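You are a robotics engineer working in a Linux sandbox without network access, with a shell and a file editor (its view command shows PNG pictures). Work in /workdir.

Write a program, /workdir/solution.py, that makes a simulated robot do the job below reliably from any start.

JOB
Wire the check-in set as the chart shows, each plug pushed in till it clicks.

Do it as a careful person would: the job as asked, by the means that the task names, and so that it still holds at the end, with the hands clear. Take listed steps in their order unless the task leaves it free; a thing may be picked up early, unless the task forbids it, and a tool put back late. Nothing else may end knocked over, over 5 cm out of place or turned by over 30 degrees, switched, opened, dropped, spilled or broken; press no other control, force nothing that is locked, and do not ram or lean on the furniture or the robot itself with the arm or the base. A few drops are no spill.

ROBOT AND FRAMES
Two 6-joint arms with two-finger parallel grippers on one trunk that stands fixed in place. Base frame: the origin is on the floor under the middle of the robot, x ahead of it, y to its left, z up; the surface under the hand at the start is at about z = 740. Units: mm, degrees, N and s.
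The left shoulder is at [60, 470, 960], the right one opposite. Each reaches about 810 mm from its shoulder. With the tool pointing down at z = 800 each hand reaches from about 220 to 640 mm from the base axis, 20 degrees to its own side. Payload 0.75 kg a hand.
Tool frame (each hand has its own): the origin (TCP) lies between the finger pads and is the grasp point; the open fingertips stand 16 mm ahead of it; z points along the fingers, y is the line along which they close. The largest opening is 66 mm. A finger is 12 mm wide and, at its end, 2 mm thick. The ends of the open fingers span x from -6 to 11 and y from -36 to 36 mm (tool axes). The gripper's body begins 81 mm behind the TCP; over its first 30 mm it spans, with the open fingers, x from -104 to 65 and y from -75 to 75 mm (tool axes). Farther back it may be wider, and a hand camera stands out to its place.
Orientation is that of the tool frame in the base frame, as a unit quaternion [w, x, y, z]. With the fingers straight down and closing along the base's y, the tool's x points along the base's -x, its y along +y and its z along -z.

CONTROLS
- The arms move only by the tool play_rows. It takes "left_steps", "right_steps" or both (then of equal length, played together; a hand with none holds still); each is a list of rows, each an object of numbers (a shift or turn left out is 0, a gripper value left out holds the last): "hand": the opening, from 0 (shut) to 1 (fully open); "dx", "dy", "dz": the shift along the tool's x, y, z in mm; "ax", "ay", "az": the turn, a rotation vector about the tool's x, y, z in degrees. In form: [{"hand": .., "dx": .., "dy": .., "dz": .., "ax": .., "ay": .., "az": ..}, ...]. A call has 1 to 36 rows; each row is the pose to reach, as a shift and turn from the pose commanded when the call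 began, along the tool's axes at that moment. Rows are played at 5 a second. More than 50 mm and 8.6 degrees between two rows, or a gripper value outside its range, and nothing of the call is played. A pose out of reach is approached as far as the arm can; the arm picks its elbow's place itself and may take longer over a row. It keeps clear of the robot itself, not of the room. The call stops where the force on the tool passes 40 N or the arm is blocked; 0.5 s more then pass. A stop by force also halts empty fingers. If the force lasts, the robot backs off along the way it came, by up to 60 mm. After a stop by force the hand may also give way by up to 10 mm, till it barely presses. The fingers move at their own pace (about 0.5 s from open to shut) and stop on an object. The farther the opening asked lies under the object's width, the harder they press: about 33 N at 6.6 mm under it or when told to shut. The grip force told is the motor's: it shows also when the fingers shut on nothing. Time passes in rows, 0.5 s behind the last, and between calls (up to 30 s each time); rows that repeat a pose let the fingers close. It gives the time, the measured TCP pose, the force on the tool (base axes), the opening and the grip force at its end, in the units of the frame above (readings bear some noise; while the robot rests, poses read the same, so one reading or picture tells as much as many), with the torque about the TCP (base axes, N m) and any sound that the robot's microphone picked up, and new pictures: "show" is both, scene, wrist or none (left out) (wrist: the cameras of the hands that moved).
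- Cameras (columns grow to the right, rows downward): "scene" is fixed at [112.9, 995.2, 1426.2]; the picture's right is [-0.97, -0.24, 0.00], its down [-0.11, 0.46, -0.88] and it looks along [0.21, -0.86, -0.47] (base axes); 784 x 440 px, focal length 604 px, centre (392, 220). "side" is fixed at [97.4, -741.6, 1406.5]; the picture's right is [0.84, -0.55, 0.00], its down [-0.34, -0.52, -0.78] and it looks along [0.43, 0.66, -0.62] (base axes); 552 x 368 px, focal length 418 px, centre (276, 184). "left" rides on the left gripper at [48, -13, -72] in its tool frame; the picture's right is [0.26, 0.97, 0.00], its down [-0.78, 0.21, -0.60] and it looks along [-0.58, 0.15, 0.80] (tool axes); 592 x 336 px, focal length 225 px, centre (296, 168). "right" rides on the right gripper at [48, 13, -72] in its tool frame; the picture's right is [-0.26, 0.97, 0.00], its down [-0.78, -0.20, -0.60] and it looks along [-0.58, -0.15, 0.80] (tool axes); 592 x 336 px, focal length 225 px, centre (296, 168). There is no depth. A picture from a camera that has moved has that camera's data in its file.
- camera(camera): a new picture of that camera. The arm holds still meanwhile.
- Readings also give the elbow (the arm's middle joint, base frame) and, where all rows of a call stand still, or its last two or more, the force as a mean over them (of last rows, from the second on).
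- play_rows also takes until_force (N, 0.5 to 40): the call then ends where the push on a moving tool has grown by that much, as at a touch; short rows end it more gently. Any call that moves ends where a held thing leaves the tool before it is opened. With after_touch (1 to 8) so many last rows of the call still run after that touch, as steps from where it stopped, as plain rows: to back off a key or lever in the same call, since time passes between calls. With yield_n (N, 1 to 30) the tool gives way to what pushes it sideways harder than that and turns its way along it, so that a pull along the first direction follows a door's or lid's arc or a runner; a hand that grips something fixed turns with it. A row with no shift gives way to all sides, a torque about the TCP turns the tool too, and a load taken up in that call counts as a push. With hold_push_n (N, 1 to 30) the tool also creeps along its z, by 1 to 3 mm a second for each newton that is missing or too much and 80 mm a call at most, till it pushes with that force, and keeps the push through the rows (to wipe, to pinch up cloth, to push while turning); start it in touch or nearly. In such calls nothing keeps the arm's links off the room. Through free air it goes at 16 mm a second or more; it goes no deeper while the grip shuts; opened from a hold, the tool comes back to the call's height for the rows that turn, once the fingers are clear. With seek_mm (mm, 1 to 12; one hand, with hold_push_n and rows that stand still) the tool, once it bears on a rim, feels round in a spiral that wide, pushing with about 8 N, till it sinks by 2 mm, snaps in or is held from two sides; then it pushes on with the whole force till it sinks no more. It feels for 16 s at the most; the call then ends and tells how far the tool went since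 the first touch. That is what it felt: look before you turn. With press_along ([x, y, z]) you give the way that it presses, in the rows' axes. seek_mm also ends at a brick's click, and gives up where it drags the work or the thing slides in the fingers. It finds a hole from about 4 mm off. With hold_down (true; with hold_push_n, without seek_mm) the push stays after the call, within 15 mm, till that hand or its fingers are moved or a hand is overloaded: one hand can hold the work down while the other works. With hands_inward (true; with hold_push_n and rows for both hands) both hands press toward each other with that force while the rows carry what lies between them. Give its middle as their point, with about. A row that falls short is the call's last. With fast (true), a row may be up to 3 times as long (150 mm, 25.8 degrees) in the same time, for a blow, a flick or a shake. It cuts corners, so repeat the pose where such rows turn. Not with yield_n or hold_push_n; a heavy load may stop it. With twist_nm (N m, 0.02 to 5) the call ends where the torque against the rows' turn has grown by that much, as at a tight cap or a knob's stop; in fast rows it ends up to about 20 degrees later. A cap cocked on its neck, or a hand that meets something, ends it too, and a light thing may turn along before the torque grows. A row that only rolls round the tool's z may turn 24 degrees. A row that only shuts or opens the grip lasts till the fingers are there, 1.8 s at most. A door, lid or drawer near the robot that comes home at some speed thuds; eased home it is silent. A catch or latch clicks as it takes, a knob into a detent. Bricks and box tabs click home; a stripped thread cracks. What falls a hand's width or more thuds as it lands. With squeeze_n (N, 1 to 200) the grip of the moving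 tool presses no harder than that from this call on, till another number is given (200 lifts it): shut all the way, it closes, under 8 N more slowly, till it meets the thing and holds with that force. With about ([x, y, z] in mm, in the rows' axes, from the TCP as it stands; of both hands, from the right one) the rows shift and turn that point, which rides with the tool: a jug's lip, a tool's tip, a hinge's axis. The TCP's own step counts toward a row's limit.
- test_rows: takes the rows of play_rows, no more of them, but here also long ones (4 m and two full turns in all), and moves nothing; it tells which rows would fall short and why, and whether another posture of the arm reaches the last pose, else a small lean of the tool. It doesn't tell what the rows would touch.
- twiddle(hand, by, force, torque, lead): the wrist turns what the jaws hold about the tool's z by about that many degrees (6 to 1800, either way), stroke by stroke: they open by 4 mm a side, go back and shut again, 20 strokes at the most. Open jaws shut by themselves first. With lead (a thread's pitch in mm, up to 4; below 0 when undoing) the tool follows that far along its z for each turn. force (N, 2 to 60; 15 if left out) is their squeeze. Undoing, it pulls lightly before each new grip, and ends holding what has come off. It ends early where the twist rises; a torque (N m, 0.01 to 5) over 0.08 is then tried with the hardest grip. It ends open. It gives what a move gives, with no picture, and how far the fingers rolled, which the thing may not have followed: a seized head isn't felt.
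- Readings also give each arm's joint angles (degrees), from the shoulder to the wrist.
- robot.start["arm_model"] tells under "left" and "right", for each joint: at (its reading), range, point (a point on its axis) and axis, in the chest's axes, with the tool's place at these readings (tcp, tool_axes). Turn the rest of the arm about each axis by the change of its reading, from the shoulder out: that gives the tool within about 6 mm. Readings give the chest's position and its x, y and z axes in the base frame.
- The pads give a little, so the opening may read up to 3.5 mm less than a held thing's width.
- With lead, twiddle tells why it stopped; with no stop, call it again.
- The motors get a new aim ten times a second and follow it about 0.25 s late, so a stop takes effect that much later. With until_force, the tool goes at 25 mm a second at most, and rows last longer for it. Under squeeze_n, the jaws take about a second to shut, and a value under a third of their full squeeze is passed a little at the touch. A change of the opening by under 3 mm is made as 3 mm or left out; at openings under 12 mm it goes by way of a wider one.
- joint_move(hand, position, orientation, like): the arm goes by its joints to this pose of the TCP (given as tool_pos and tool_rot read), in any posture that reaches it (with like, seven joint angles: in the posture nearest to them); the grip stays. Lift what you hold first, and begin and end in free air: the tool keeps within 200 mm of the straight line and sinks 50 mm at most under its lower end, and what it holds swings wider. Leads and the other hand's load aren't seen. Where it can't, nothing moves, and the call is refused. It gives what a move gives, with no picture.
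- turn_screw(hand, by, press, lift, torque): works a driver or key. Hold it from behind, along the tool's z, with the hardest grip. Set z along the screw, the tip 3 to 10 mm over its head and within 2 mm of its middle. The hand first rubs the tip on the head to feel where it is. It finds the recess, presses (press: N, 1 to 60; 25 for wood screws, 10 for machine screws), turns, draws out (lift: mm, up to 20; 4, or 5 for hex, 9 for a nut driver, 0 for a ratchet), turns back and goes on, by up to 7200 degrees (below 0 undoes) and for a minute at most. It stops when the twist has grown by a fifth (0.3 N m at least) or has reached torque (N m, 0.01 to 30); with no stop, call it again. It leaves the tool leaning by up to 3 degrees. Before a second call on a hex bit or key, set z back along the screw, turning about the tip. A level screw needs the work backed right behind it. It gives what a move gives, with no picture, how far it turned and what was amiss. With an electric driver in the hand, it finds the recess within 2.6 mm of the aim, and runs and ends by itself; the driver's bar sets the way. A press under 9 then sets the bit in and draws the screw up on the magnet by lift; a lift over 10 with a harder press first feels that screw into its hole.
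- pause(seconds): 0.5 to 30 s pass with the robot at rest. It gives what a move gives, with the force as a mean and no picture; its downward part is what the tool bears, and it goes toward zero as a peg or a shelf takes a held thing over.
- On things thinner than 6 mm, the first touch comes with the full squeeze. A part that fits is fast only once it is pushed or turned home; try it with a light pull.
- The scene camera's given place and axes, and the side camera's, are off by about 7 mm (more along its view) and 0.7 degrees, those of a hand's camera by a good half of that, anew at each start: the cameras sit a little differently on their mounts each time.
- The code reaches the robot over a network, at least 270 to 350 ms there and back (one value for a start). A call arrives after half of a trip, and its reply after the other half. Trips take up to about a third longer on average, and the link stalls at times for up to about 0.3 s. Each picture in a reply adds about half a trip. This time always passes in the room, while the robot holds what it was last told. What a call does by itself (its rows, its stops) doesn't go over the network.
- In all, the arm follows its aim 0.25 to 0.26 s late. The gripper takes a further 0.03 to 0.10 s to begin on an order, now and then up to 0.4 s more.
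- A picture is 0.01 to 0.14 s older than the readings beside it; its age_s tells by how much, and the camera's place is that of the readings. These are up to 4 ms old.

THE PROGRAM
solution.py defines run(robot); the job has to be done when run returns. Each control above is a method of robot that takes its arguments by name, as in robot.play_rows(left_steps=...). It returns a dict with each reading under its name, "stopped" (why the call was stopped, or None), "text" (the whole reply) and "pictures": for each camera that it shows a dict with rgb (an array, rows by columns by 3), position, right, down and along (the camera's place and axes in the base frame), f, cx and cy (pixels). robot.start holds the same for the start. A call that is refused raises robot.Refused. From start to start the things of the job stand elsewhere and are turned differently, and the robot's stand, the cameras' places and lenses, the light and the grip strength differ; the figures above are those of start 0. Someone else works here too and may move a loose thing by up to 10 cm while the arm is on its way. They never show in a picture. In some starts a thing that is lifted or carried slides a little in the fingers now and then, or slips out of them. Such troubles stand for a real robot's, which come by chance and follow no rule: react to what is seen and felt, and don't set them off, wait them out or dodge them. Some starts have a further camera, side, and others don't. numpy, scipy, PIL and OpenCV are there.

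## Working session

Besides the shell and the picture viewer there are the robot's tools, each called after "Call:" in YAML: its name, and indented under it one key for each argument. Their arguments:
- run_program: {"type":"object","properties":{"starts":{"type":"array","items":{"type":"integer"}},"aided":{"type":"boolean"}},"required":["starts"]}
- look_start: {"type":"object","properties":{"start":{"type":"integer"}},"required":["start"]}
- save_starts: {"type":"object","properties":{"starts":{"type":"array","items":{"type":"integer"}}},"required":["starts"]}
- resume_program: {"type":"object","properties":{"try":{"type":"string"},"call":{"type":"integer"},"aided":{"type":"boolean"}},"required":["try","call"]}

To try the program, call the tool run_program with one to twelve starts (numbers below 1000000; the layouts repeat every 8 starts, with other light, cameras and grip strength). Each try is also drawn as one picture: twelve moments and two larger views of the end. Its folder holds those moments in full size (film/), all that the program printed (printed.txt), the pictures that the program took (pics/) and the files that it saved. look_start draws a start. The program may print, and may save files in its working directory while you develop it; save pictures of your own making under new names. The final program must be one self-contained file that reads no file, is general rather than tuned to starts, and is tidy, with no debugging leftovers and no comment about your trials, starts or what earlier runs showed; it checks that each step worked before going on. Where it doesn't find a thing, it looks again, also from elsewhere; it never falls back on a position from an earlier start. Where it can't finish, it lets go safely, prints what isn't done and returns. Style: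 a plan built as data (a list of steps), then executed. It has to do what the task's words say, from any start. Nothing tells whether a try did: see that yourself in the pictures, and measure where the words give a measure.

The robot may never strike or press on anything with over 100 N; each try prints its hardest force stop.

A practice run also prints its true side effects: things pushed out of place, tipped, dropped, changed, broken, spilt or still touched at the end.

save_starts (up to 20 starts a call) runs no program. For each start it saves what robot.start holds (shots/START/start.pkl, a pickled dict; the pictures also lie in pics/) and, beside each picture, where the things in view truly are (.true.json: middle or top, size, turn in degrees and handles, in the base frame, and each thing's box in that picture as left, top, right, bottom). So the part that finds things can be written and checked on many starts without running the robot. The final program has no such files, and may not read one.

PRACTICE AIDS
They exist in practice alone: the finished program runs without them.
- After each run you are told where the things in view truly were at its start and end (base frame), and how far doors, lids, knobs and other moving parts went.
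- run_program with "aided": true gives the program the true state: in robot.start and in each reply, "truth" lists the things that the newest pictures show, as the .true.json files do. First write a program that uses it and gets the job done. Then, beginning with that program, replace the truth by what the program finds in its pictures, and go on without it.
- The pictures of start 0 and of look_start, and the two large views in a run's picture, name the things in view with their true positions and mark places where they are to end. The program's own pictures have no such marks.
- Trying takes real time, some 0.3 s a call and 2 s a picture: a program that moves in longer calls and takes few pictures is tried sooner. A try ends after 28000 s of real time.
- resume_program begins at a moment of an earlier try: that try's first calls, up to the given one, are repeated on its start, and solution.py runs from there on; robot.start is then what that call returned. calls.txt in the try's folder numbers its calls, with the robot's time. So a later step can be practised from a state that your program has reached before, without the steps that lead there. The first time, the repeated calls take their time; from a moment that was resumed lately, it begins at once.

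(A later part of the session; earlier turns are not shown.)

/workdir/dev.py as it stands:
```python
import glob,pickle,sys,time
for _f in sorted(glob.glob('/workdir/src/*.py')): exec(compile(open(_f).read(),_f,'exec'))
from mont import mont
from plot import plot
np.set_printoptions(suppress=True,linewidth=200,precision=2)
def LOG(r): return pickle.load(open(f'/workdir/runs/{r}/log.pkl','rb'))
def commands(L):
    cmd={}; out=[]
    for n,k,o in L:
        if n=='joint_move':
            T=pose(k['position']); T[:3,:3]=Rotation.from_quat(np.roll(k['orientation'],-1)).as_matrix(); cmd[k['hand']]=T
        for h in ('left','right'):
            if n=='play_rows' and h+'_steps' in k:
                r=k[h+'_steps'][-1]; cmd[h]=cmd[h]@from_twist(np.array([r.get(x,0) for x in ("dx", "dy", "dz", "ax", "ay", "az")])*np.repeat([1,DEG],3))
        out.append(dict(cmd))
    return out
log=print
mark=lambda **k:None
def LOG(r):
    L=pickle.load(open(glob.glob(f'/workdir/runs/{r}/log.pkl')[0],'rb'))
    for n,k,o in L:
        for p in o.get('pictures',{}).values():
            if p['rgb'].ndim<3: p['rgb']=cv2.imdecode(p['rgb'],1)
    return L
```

```bash
cd /workdir && ls && ls runs | tail -5 && cat build.sh && cat lg.sh && cat sm.sh && wc -l src/*.py
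```

```text
__pycache__
an1.py
an2.py
an3.py
an4.py
an5.py
an6.py
an7.py
an8.py
an9.py
ba.py
build.sh
dev.py
e1.py
e2.py
e3.py
e4.py
e5.py
e6.py
e7.py
ed.py
ex.py
fitfing.py
fitfont.py
fitplug.py
grips.pkl
head.pkl
held.py
ins.pkl
ins.py
kin.py
lg.sh
lib0.py
lib1.py
lint.py
loc.pkl
loc2.pkl
mont.py
off.py
ortho.py
pics
plot.py
pu.py
q1.py
q10.py
q11.py
q12.py
q2.py
q3.py
q4.py
q5.py
q6.py
q7.py
q8.py
q9.py
runs
see.py
see2.py
shots
sm.sh
solution.py
src
src_v1
src_v2
src_v3
src_v4
src_v5
src_v6
src_v7
st.py
start0
t1.py
t10.py
t11.py
t12.py
t13.py
t14.py
t15.py
t16.py
t17.py
t2.py
t3.py
t4.py
t5.py
t6.py
t7.py
t8.py
t9.py
v
views1.pkl
views3.pkl
x_dev.py
x_e1.py
x_e2.py
x_e3.py
x_e4.py
x_e5.py
x_lib.py
036_start1057
036_start1059
036_start1062
036_start1063
036_start1076
cd /workdir
if [ "$1" = final ]; then cat src/*.py | grep -v '# DEV$' > solution.py; else cat src/*.py x_dev.py $1 > solution.py; fi
python3 -m py_compile solution.py
# usage: lg.sh run from to [pattern to drop]
awk -v a=${2:-0} -v b=${3:-9999} '$1>=a && $1<=b || $1!~/^[0-9]/' /workdir/runs/$1/log.txt | grep -v "${4:- held\| sight\| land\| room\| way 0.00}" | sed 's/(the readings.*)//; s/the force on the tool passed its limit//; s/  */ /g; s/np.float64//g' | cut -c1-170
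# summary of runs matching glob
for r in /workdir/runs/$1; do echo "== $(basename $r)"; grep -h 'order\|direct\|shift\|TROUBLE\|NOTE\|left the tool\|Error' $r/log.txt | grep -v 'order 0 ' | sed "s/np.float64//g; s/FIBRE //g; s/DOOR LOCK //g; s/NOISE //g; s/CARD //g; s/\.[0-9]* / /g; s/\.[0-9]*\]/]/g; s/[',]//g; s/  */ /g; s/\[ /[/g; s/ -3[45] *\]/]/; s/direct 0 0 0/d/; s/stopped in row.*hand)://" | cut -c1-75; done
   218 src/a_geom.py
   234 src/b_set.py
    47 src/c_fing.py
   380 src/d_plug.py
   229 src/e_arm.py
   538 src/f_hand.py
   372 src/g_plan.py
  2018 total
```

```bash
cd /workdir && sh lg.sh 036_start1052 115 150 | head -80
```

```text
118 lined [-4.4 0.7 -0.3]
120 push 6 [ 5. 0.3 -2.1] [-13.9, 5.5, 1.7] None
121 push 12 [ 7.3 0.4 -2.4] [-22.2, 6.8, 3.3] None
122 push 18 [ 8.2 0. -2.4] [-36.7, 12.9, 2.1] None
123 push 24 [10.6 -0.2 -2.1] [-25.1, -0.4, 3.9] None
124 STOP stopped in row 3 (left hand): at 40 N (the readings
124 push 30 [ 9.8 0.5 -1.9] [-14.8, 11.6, -1.6] None
125 STOP stopped in row 5 (left hand): at 46 N (the readings
125 push 36 [10.1 0.6 -1.9] [-11.4, 8.8, 1.3] None
128 push -3 [ 6.9 0.5 -0.7] [-5.1, 7.3, -6.0] None
129 push -9 [-27.1 -24.5 -1.3] [-9.5, 7.8, -0.6] None
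132 lined [-3.6 0.3 -1.8]
134 push 6 [ 6.8 -0.1 -2.1] [-21.6, 10.5, 0.8] None
135 STOP stopped in row 9 (left hand): at 40 N (the readings
135 push 12 [ 7.5 -0.1 -2. ] [-10.9, 9.1, 0.5] None
136 STOP stopped in row 6 (left hand): at 40 N (the readings
136 push 18 [ 7.7 -0.1 -1.9] [-15.9, 13.8, -0.2] None
137 STOP stopped in row 9 (left hand): at 40 N (the readings
137 push 24 [ 8. -0.2 -1.9] [-17.6, 14.3, -0.4] None
138 STOP stopped in row 5 (left hand): at 40 N (the readings
138 push 30 [ 8. -0.1 -1.8] [-17.0, 14.0, -0.3] None
139 STOP stopped in row 5 (left hand): at 47 N (the readings
139 push 36 [ 8.3 -0.2 -1.7] [-18.8, 15.2, 0.8] None
142 push -3 [ 7.9 0.4 -1.4] [18.8, -11.0, -2.2] None
143 push -9 [ 7. 0.8 -1.1] [-0.4, 9.6, -6.2] None
144 push -15 [-45.9 -36.1 -6.4] [-5.7, 6.3, -1.1] None
147 lined [-1.7 -0.6 1.4]
149 push 6 [ 6.6 0.1 -2.1] [-18.0, 7.7, -0.3] None
150 push 12 [ 7.9 -0.5 -2.4] [-27.9, 10.2, 2.7] None
cpu 43
```

```bash
cd /workdir && sh lg.sh 036_start1059 92 110 | head -60
```

```text
93 way 0.74 [-35. 15. 0.] 989
93 way 0.43 [ 60. -30. 0.] 989
93 NOTE out [-35. 15. 0.] [ 60. -30. 0.]
100 opening 15.00
102 HEARD thud
102 STOP stopped in row 9 (right hand): at 41 N (the reading
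103 TROUBLE the arm was stopped on its way
107 seat CARD WRITER []
cpu 55
```

```bash
cd /workdir && cat src/g_plan.py
```

```text
# ---------------------------------------------------------------------------
# The job
# ---------------------------------------------------------------------------

@dataclass
class Record:
    """What has gone wrong so far with the plug for one socket."""

    setback: Exception = None
    fumbled: list = field(default_factory=list)  # where along the lead grips have failed since the last good one
    spot: np.ndarray = None  # where on the table it was last known to lie
    tugs: int = 0
    way: int = 0  # the way it was last rolled


class Job:
    """Carries out a plan: a list of steps, each a method with its arguments. A step may give further steps."""

    def __init__(self, robot):
        self.setbacks = (Trouble, robot.Refused)
        self.bench = Bench()
        self.hands = [Hand(robot, side, self.bench) for side in ("left", "right")]
        self.wanted = {}  # socket: colour
        self.records = {socket: Record() for socket in SOCKETS}

    def use(self, hand):
        for other in self.hands:
            if other is not hand:
                other.park()
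        return hand

    # Finding plugs

    def view_of(self, point, height):
        """A view down on a point by the hand that gets there best, or None."""
        options = [(*hand.viewpoint(point, height), hand) for hand in self.hands]
        _, best = cheapest([(cost + distance(T, hand.tool) / 1000, (hand, T))
                            for cost, T, hand in options if cost < np.inf])
        return best and self.use(best[0]).look_from(best[1])

    def look_at(self, point, height):
        view = self.view_of(point, height)
        return self.bench.note(view) if view else []

    def loose(self, colour):
        return [plug for plug in self.bench.loose if plug.colour == colour]

    def partner(self, socket):
        return next(other for other, colour in self.wanted.items() if colour == self.wanted[socket] and other != socket)

    def side_of(self, socket):
        """1 if a socket is the left one of its lead's two, else -1."""
        return np.sign(socket_pose(socket)[1, 3] - socket_pose(self.partner(socket))[1, 3])

    def plug_for(self, socket):
        """Of a lead's loose plugs, the one that gets to a socket without crossing the other."""
        return max(self.loose(self.wanted[socket]), default=None,
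                   key=lambda plug: self.side_of(socket) * apply(plug.pose, [-40, 0, 0])[1])

    def find_plug(self, socket):
        """The loose plug that is meant for a socket, as just seen from above."""
        colour = self.wanted[socket]
        count = 1 if self.partner(socket) in self.bench.seated else 2
        places = list(block([-70, -190], range(-420, 421, 120), [LYING]))
        for _ in range(len(places)):
            plug = self.plug_for(socket)
            if len(self.loose(colour)) == count or plug and len(places) < 12:
                for aside in (0, 45, -45):
                    seen = self.look_at(plug.pose[:3, 3] + [0, aside, 0], 110)
                    if self.plug_for(socket) in seen:
                        self.records[socket].spot = np.r_[self.plug_for(socket).pose[:2, 3], LYING]
                        return self.plug_for(socket)
                    if self.plug_for(socket) is not plug:
                        break
                else:
                    self.bench.loose.remove(plug)
            else:
                cable = np.r_[TOP[self.bench.cables[colour]], [socket_pose(socket)[:3, 3]]]
                places.sort(key=lambda place: np.exp(-np.linalg.norm(cable - place, axis=1) / 80).sum())
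                self.look_at(places.pop(), 190)
        raise Stuck(f"no loose {colour} plug is in sight")

    def stacking(self, one, other):
        """Look at where two leads cross; gives the pairs of colours (upper, lower) seen there."""
        pairs = (one.colour, other.colour), (other.colour, one.colour)
        votes = np.zeros(2)
        for index, _ in crossings(one.path(), other.path()) if one.moves() or other.moves() else []:
            with contextlib.suppress(*self.setbacks):
                view = self.view_of(np.r_[one.path()[index], LYING], 130)
                if view:
                    masks = colour_masks(view)
                    votes += [overpass(masks[upper], masks[lower]) for upper, lower in pairs]
                log('cross', pairs[0], one.path()[index], votes, bool(view))  # DEV
        return [pair for pair, vote in zip(pairs, votes) if vote > 2 + 0.2 * votes.max()]

    # Choosing hand, grip and resting place

    def direct_grips(self, socket):
        """The grips in which a plug can go into a socket, each with its cost; the best costs nothing."""
        grips = [Grip(hand, tilt) for hand in self.hands for tilt in (18, 22, 27, 32, 37)]
        costs = [grip.strain(plugged(socket), ([-39, 0, 0], [-2, 0, 0])) + abs(grip.tilt - 28) / 25 for grip in grips]
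        if min(costs) == np.inf:
            raise Impasse("the socket is out of reach")
        return [(cost - min(costs), grip) for cost, grip in zip(costs, grips)]

    def shifting_grips(self, plug):
        """The grips in which a plug can be laid elsewhere: by its body, or else by its cable where that lies free."""
        obstacles, grips = apply(inv(level(plug.pose)), self.bench.obstacles(plug)), []
        for ahead in (0, -32, -44, -56):
            crowding = within(obstacles, [ahead, 0, 0], [14, 18, 30]).sum() / 100
            cost = ahead and (0.6 - ahead / 100 + crowding if crowding < 1 else np.inf)
            grips += [(3.5 + cost + abs(tilt - 20) / 60 + 0.4 * (turn != 0) + abs(np.sin(turn * DEG)),
                       Grip(hand, tilt, ahead, turn))
                      for hand in self.hands for tilt in range(-25, 36, 10) for turn in (0, 25, -25, 180, 155, -155)]
        return grips

    @staticmethod
    def doubtful_strain(grip, plug):
        """The strain of a grip if the plug turns out to lie a little nearer to the boxes."""
        return grip.strain(pose([3, 0, 0]) @ plug.pose)

    def resting_place(self, grip, socket, plug, near=None):
        """A free place where a plug can be laid from this grip, best one from which it can go straight in."""
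        colour, partner = self.wanted[socket], self.partner(socket)
        others = [other for other in self.bench.loose if other is not plug]
        ends = [plugged(partner)] if partner in self.bench.seated else [
            other.pose for other in others if other.colour == colour]
        room, side, options = self.bench.room(colour, plug), self.side_of(socket), []
        for point in block(range(-190, -50, 15), range(-400, 401, 20), [LYING]):
            if any(distance(pose(point), other.pose) < 36 for other in others):
                continue
            for yaw in side * np.array([-10, 10, 30, 50]):
                place = pose(point, yaw)
                cost = max(0, 1 - room(apply(place, block([-20, 0, 20], [0], [0]))) / 28) ** 2 * 3
                cost += (distance(place, plug.pose) + distance(place, plugged(socket, -80))) / 600
                cost += 2 * (distance(place, plug.pose) < 20) + (0 if near is None else distance(place, near) / 30)
                for end in ends:
                    apart = side * (point[1] - end[1, 3])
                    cost += abs(side * yaw - min(apart / 4, 50)) / 50 + max(0, 70 - apart) / 20
                    cost += max(0, distance(place, end) - SLACK_SPAN) / 10
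                options.append((cost, place))
        grips = self.direct_grips(socket)

        def handling(place):
            """Once it is let go, the cable may pull the plug back and turn it."""
            if grip.strain(place) == np.inf:
                return np.inf
            lies = (place, place @ pose([-15, 0, 0], 25 * side), pose(place[:3, 3], angles(plug.pose)[0] + 20 * side))
            return grip.strain(place) + np.mean([min(cheapest(grips, lambda onward: onward.strain(lie))[0], 6)
                                                 for lie in lies])

        _, place = cheapest(options, handling)
        if place is None:
            raise Trouble("there is no place to lay the plug")
        log(' rest', _, place[:3, 3], angles(place)[0])  # DEV
        return place

    def finish_plug(self, socket):
        """Press home a plug that was left sitting in its socket, if there is one."""
        view = self.view_of(plugged(socket)[:3, 3], 90)
        depth = view and depth_in(view, socket, self.wanted[socket])
        if depth:
            _, grip = cheapest(self.direct_grips(socket))
            self.use(grip.hand).take_in_socket(Plug(self.wanted[socket], plugged(socket, depth)), grip)
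            if not grip.hand.insert(socket, entered=True):
                raise Trouble("the plug won't go home")

    def move_plug(self, socket, plug, aside=None):
        """Lay a plug aside, if a place is given. Else put it into its socket, or lay it where that can be done."""
        record, direct = self.records[socket], self.direct_grips(socket) if aside is None else []
        _, grip = cheapest(direct + self.shifting_grips(plug),
                           lambda grip: self.doubtful_strain(grip, plug) + 2.8 * record.fumbled.count(grip.ahead))
        if grip is None:
            raise Stuck("the plug lies out of reach")
        place = None if any(grip is other for _, other in direct) else self.resting_place(grip, socket, plug, aside)
        log(socket, plug, 'direct' if place is None else 'shift', _, grip.ahead, grip.turn, grip.hand.arm.side, grip.tilt)  # DEV
        hand = self.use(grip.hand)
        record.fumbled.append(grip.ahead)
        hand.pick(plug, grip, (plugged(socket) if place is None else place)[:3, 3])
        record.fumbled.clear()
        if place is not None:
            record.spot = place[:3, 3]
            hand.put_down(place)
        elif not hand.insert(socket):
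            on_its_side = hand.arm.opening < hand.ON_ITS_SIDE
            tilt = angles(pose(pitch=180) @ hand.held.pose)[1]
            grip, near = Grip(hand, min(tilt, 37)), plugged(socket, -120) if on_its_side else None
            place = self.resting_place(grip, socket, Plug(plug.colour, plugged(socket, -80)), near)
            hand.put_down(place @ pose(pitch=tilt - grip.tilt))
            if on_its_side:
                self.roll_plug(socket)

    def roll_plug(self, socket):
        """Roll a plug onto its next face: take the cable right behind it, twist that and let go over the table."""
        def rolled(grip, place, degrees):
            return place @ pose(roll=degrees) @ inv(lying) @ grip.tool(lying)

        def strain(option):
            grip, place, way = option
            return self.doubtful_strain(grip, plug) + max(
                grip.hand.strain(rolled(grip, raised(place, -4), way * degrees)) for degrees in (20, 40, 64))

        record, plug = self.records[socket], self.find_plug(socket)
        lying = level(plug.pose)
        _, best = cheapest([(z / 20 + np.hypot(x, y) / 60 + 4 * (way == record.way),
                             (Grip(hand, tilt, -22), pose([x, y, z]) @ lying, way))
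                            for x, y, z in block([0, -40], [-50, 0, 50], [35, 45, 55])
                            for hand in self.hands for tilt in range(-20, 31, 10) for way in (1, -1)], strain)
        if best is None:
            raise Trouble("the plug can't be rolled where it lies")
        grip, place, record.way = best
        log('NOTE roll', _, record.way, plug, grip.hand.arm.side, grip.tilt, place[:3, 3])  # DEV
        self.use(grip.hand).pick(plug, grip, place[:3, 3])
        grip.hand.travel(rolled(grip, place, record.way * 64))
        grip.hand.let_go(place)

    def tugging_grips(self, socket):
        """Grips on free pieces of a plug's cable, each with its cost, its site and a place to draw it to."""
        colour, spot = self.wanted[socket], self.records[socket].spot
        cable, room, options = TOP[self.bench.cables[colour]], self.bench.room(colour, self.plug_for(socket)), []
        for point in cable[::8]:
            piece = cable[np.linalg.norm(cable - point, axis=1) < 14]
            point, length = piece.mean(axis=0), np.linalg.norm(spot - point)
            if len(piece) > 15 and 45 < length < 200:
                toward, along = (spot - point) / length, np.linalg.svd(piece - point)[2][0]
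                x, y, _ = along * np.sign(along @ toward)
                site = pose(point, np.arctan2(y, x) / DEG)
                place = pose(-50 * toward - [35, 0, 0]) @ site
                cost = length / 100 + 4 * (1 - abs(along @ toward)) + 3 * max(0, 1 - room(point[None]) / 20)
                cost += room(np.linspace(point, place[:3, 3], 30)) < 3
                options += [(cost + abs(tilt) / 60 + turn / 180, (Grip(hand, tilt, turn=turn), site, place))
                            for hand in self.hands for tilt in (0, 15, -15) for turn in (0, 180)]
        return options

    def tug(self, socket):
        """Draw a plug that can't be got at into the open by its cable."""
        record = self.records[socket]
        record.tugs += 1
        record.fumbled.clear()
        if record.spot is None or record.tugs > 6:
            raise Impasse("the plug can't be got at")
        self.look_at(record.spot - [80, 0, 0], 190)
        _, best = cheapest(self.tugging_grips(socket), lambda option: max(map(option[0].strain, option[1:])))
        if best is None:
            raise Impasse("neither the plug nor its cable can be got at")
        grip, site, place = best
        log('NOTE tug', _, site[:3, 3], angles(site)[0], grip.hand.arm.side, grip.tilt, grip.turn)  # DEV
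        for left in (-55, 55, 0):
            self.look_at(apply(site, [0, left, 0]), 130)
        self.use(grip.hand).drag(grip, self.bench.cable_at(self.wanted[socket], site), place)

    def free_hands(self):
        """Lay down what a hand still holds, and lift both hands off the table."""
        for hand in self.hands:
            with contextlib.suppress(*self.setbacks):
                if hand.held and hand.arm.opening > 2 and hand.tool[2, 3] > LYING + 20:
                    back = pose([min(0, -85 - hand.tool[0, 3]), 0, 0]) @ hand.tool
                    hand.slide((back, 8), (raised(back, LYING + 4 - apply(back, PAD)[2]), 8), touching=True)
            with contextlib.suppress(*self.setbacks):
                if hand.held or hand.tool[2, 3] < 20:
                    hand.let_go()

    # Steps

    def go_home(self, hand):
        hand.arm.follow(swing(hand.arm.q, hand.arm.home))

    def read_the_chart(self):
        for (x, y, z, tilt), hand in itertools.product(
                ((-140, 0, 145, 20), (-170, 20, 170, 20), (-170, -20, 170, 25), (-200, 0, 190, 25)), self.hands[::-1]):
            T = pose([x, y, z], -10 * hand.arm.sign, 180 - tilt)
            rows = hand.strain(T) < 1 and read_chart(self.use(hand).look_from(T))
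            if rows:
                log(rows)  # DEV
                self.wanted = {socket: colour for device, colour, port in rows for socket in (device, port)}
                return
        raise Trouble("the chart can't be read")

    def survey(self):
        for y in range(-350, 351, 140):
            with contextlib.suppress(*self.setbacks):
                self.look_at([-110, y, LYING], 200)
        log(*self.bench.loose)  # DEV

    def missing(self):
        return [socket for socket in self.wanted if socket not in self.bench.seated]

    def plan_round(self):
        """The steps that connect what is still missing and then check all of it."""
        ends = {socket: plugged(socket) for socket in self.wanted}
        for socket in self.missing():
            with contextlib.suppress(*self.setbacks):
                known = len(self.loose(self.wanted[socket])) + (self.partner(socket) in self.bench.seated) == 2
                ends[socket] = (self.plug_for(socket) if known else self.find_plug(socket)).pose
        leads = [Lead(colour, {socket: ends[socket] for socket in ends if self.wanted[socket] == colour},
                      frozenset(socket for socket in self.bench.seated if self.wanted[socket] == colour))
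                 for colour in COLOURS]
        stacked = [pair for one, other in itertools.combinations(leads, 2) for pair in self.stacking(one, other)]
        steps = [(self.connect, socket) if place is None else (self.lay_aside, socket, place)
                 for socket, place in best_moves(leads, stacked)]
        return steps and steps + [(self.inspect,)]

    def lay_aside(self, socket, place):
        """Get a plug out of the other leads' way; the job goes on even where that can't be done."""
        for _ in range(4):
            try:
                plug = self.find_plug(socket)
                if distance(plug.pose, place) < 70:
                    return
                self.move_plug(socket, plug, place)
            except self.setbacks:
                log('TROUBLE', sys.exc_info()[1])  # DEV
                self.free_hands()

    def connect(self, socket):
        record = self.records[socket]
        for _ in range(8):
            try:
                if record.setback:
                    self.finish_plug(socket)
                stuck, record.setback = isinstance(record.setback, Stuck) or len(record.fumbled) > 2, None
                if socket not in self.bench.seated:
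                    if stuck:
                        self.tug(socket)
                    self.move_plug(socket, self.find_plug(socket))
            except self.setbacks as setback:
                log('TROUBLE', setback)  # DEV
                record.setback = setback
                self.free_hands()
            if socket in self.bench.seated or isinstance(record.setback, Impasse):
                return

    def inspect(self):
        """Look at every plug that has clicked; one that is not home in any of several views counts as missing."""
        view = None
        for socket in [socket for socket in SOCKETS if socket in self.bench.seated]:
            for aside in (None, -60, 0, 40):
                with contextlib.suppress(*self.setbacks):
                    view = view if aside is None else self.view_of(apply(plugged(socket), [0, aside, 0]), 90)
                if view and depth_in(view, socket, self.wanted[socket]) > SEAT_DEPTH - 2:
                    break
            else:
                log('TROUBLE not seated', socket)  # DEV
                self.records[socket].setback = Trouble("it is not seen in its socket")
                del self.bench.seated[socket]

    def run(self):
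        left, right = self.hands
        plan = [(self.go_home, right), (self.go_home, left),
                (left.measure_mount,), (left.find_set,), (self.go_home, left),
                (right.measure_mount,), (right.find_set,),
                (self.read_the_chart,), (self.survey,),
                (self.plan_round,), (self.plan_round,), (self.plan_round,)]
        try:
            while plan:
                step, *arguments = plan.pop(0)
                plan[:0] = step(*arguments) or []
        except self.setbacks as setback:
            print(f"Not done: the wiring had to stop, as {setback}.")
        self.free_hands()
        for hand in self.hands:
            with contextlib.suppress(*self.setbacks):
                hand.park()
        for socket in self.missing():
            reason = self.records[socket].setback or "it has not clicked in"
            print(f"Not done: the {self.wanted[socket]} plug for {socket} ({reason}).")
        if self.wanted and not self.missing():
            print("All eight plugs have clicked in as the chart shows.")


def run(robot):
    Job(robot).run()
```

```bash
cd /workdir && sh lg.sh 036_start1052 100 200 | grep -v ' push' | head -60; sh lg.sh 036_start1052 147 185 | head -60; echo; sh lg.sh 036_start1059 85 112 ' held\| sight' | head -60; cat see.py | head -40
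```

```text
100 lined [-4.6 0. -0.3]
108 B blue[-129.9 159.4 -34.1][-27 1 0] direct 0.68 0 0 left 18
113 opening 14.00
118 lined [-4.4 0.7 -0.3]
124 STOP stopped in row 3 (left hand): at 40 N (the readings
125 STOP stopped in row 5 (left hand): at 46 N (the readings
132 lined [-3.6 0.3 -1.8]
135 STOP stopped in row 9 (left hand): at 40 N (the readings
136 STOP stopped in row 6 (left hand): at 40 N (the readings
137 STOP stopped in row 9 (left hand): at 40 N (the readings
138 STOP stopped in row 5 (left hand): at 40 N (the readings
139 STOP stopped in row 5 (left hand): at 47 N (the readings
147 lined [-1.7 -0.6 1.4]
151 STOP stopped in row 9 (left hand): at 40 N (the readings
152 STOP stopped in row 9 (left hand): at 40 N (the readings
153 STOP stopped in row 11 (left hand): at 43 N (the reading
154 STOP stopped in row 8 (left hand): at 50 N (the readings
162 lined [-4.4 0.4 -1.6]
166 STOP stopped in row 6 (left hand): at 40 N (the readings
167 STOP stopped in row 8 (left hand): at 40 N (the readings
168 STOP stopped in row 8 (left hand): at 41 N (the readings
169 STOP stopped in row 8 (left hand): at 51 N (the readings
177 lined [-3.7 -1.6 -2.5]
181 STOP stopped in row 3 (left hand): at 40 N (the readings
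182 STOP stopped in row 8 (left hand): at 40 N (the readings
183 STOP stopped in row 6 (left hand): at 47 N (the readings
184 STOP stopped in row 9 (left hand): at 50 N (the readings
192 lined [-3.7 1.2 -3.5]
196 rest 0.32 [-55. 60. -34.5] -50.00
cpu 43
147 lined [-1.7 -0.6 1.4]
149 push 6 [ 6.6 0.1 -2.1] [-18.0, 7.7, -0.3] None
150 push 12 [ 7.9 -0.5 -2.4] [-27.9, 10.2, 2.7] None
151 STOP stopped in row 9 (left hand): at 40 N (the readings
151 push 18 [ 8.2 -0.2 -2.1] [-18.1, 14.7, -0.9] None
152 STOP stopped in row 9 (left hand): at 40 N (the readings
152 push 24 [ 8.4 -0.2 -2. ] [-18.1, 14.6, -0.5] None
153 STOP stopped in row 11 (left hand): at 43 N (the reading
153 push 30 [ 8.6 -0.2 -2.2] [-17.2, 14.8, 0.3] None
154 STOP stopped in row 8 (left hand): at 50 N (the readings
154 push 36 [ 9.3 -0.2 -2.1] [-19.1, 15.6, 0.6] None
157 push -3 [ 7.7 0.3 -1.2] [-8.2, 9.3, -6.9] None
158 push -9 [ 7.5 0.5 -1.2] [-4.6, 12.9, -8.5] None
159 push -15 [-45. -36.9 -2.6] [-11.3, 9.0, -0.1] None
162 lined [-4.4 0.4 -1.6]
164 push 6 [ 6.6 -0.1 -2. ] [-5.2, -1.2, 2.2] None
165 push 12 [ 8.2 -0.2 -2.2] [2.0, -14.3, 7.0] None
166 STOP stopped in row 6 (left hand): at 40 N (the readings
166 push 18 [ 8. 0.1 -1.9] [-19.3, 14.3, -0.2] None
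167 STOP stopped in row 8 (left hand): at 40 N (the readings
167 push 24 [ 8.3 0. -1.8] [-18.6, 15.5, -0.2] None
168 STOP stopped in row 8 (left hand): at 41 N (the readings
168 push 30 [ 8.6 0.1 -1.7] [-18.4, 16.5, -0.4] None
169 STOP stopped in row 8 (left hand): at 51 N (the readings
169 push 36 [ 9. 0.3 -1.8] [9.1, -6.7, 4.1] None
172 push -3 [ 8.3 0.5 -1.3] [-1.1, 5.5, -6.7] None
173 push -9 [ 8. 0.7 -1.3] [22.7, -8.6, -2.0] None
174 push -15 [-44.6 -36.3 -8.7] [13.3, -14.0, -2.7] None
177 lined [-3.7 -1.6 -2.5]
179 push 6 [ 7.1 -0.1 -1.8] [-5.2, -1.9, 1.3] None
180 push 12 [ 8.4 -0.6 -2.3] [-27.7, 9.6, 3.8] None
181 STOP stopped in row 3 (left hand): at 40 N (the readings
181 push 18 [ 7.9 0. -1.8] [-13.0, 10.2, -0.1] None
182 STOP stopped in row 8 (left hand): at 40 N (the readings
182 push 24 [ 8.2 0. -1.7] [-17.8, 14.3, -0.7] None
183 STOP stopped in row 6 (left hand): at 47 N (the readings
183 push 30 [ 8.6 0. -1.8] [-18.4, 15.3, 0.0] None
184 STOP stopped in row 9 (left hand): at 50 N (the readings
184 push 36 [ 9.1 0.1 -1.7] [-19.0, 17.0, 0.4] None
cpu 43

85 STOP stopped in row 7 (left hand): at 40 N (the readings
85 push 18 [ 9. 0.1 -0.4] [-11.1, 14.3, -0.5] None
86 push 24 [14. -0.7 -1.1] [-31.3, 16.4, 4.8] snap
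91 CARD WRITER green[-137. 16.4 -34.5][16 -1 3] direct 0.00 0 0 right 27
93 way 0.74 [-35. 15. 0.] 989
93 way 0.43 [ 60. -30. 0.] 989
93 NOTE out [-35. 15. 0.] [ 60. -30. 0.]
93 room ((0.4228571428571429), -2, 7, 0.7)
99 land [ 4.7 -1.1 14.1] [ 1.5 -0. 11.5]
100 opening 15.00
102 HEARD thud
102 STOP stopped in row 9 (right hand): at 41 N (the reading
103 TROUBLE the arm was stopped on its way
107 seat CARD WRITER []
112 CARD WRITER green[ -78.3 -126.4 -34.8][-53 1 4] direct 0.00 0 0 right 27
cpu 55
from dev import *
L=LOG(sys.argv[1]); ims=[]; mode=sys.argv[2]
x0,y0,w,hh,z,cols={'z':(236,70,120,130,2.5,4),'m':(196,10,200,180,1.5,4),'f':(0,0,592,336,1,2)}[mode]
for i in map(int,sys.argv[3:]):
    while not L[i][2].get('pictures'): i-=1
    n,k,o=L[i]; h=list(o['pictures'])[0]; pic=Picture(o['pictures'][h]); M=[k['mount'] for n,k,o in L if k.get('h')==h][0]
    c=pic.rgb[y0:y0+hh,x0:x0+w,::-1]; c=255*(c/max(c.max(),100))**.75
    im=cv2.resize(c.astype(np.uint8),None,fx=z,fy=z,interpolation=cv2.INTER_CUBIC)
    def dot(uv,c):
        for u in uv: cv2.circle(im,tuple(np.round((u-[x0,y0]+.5)*z-.5).astype(int)),int(z>2),c,-1)
    if k.get('held') is not None: dot(pic.outline(M@k['held'],PLUG,4)[1],(255,255,0))
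    for c,P,s in k.get('plugs',[]): dot(pic.outline(M@inv(k['tool'])@P,PLUG,3)[1],(255,0,255))
    if 'tool' in k:
        for s in SOCKETS: dot(pic.project(apply(M@inv(k['tool'])@socket_pose(s),block([0],[-6.5,6.5],[-4.7,4.7]))),(0,255,0))
    cv2.putText(im,str(i),(5,20),0,.6,(255,0,255)); ims.append(im)
mont(ims,min(cols,len(ims)),'v/a.png')
```

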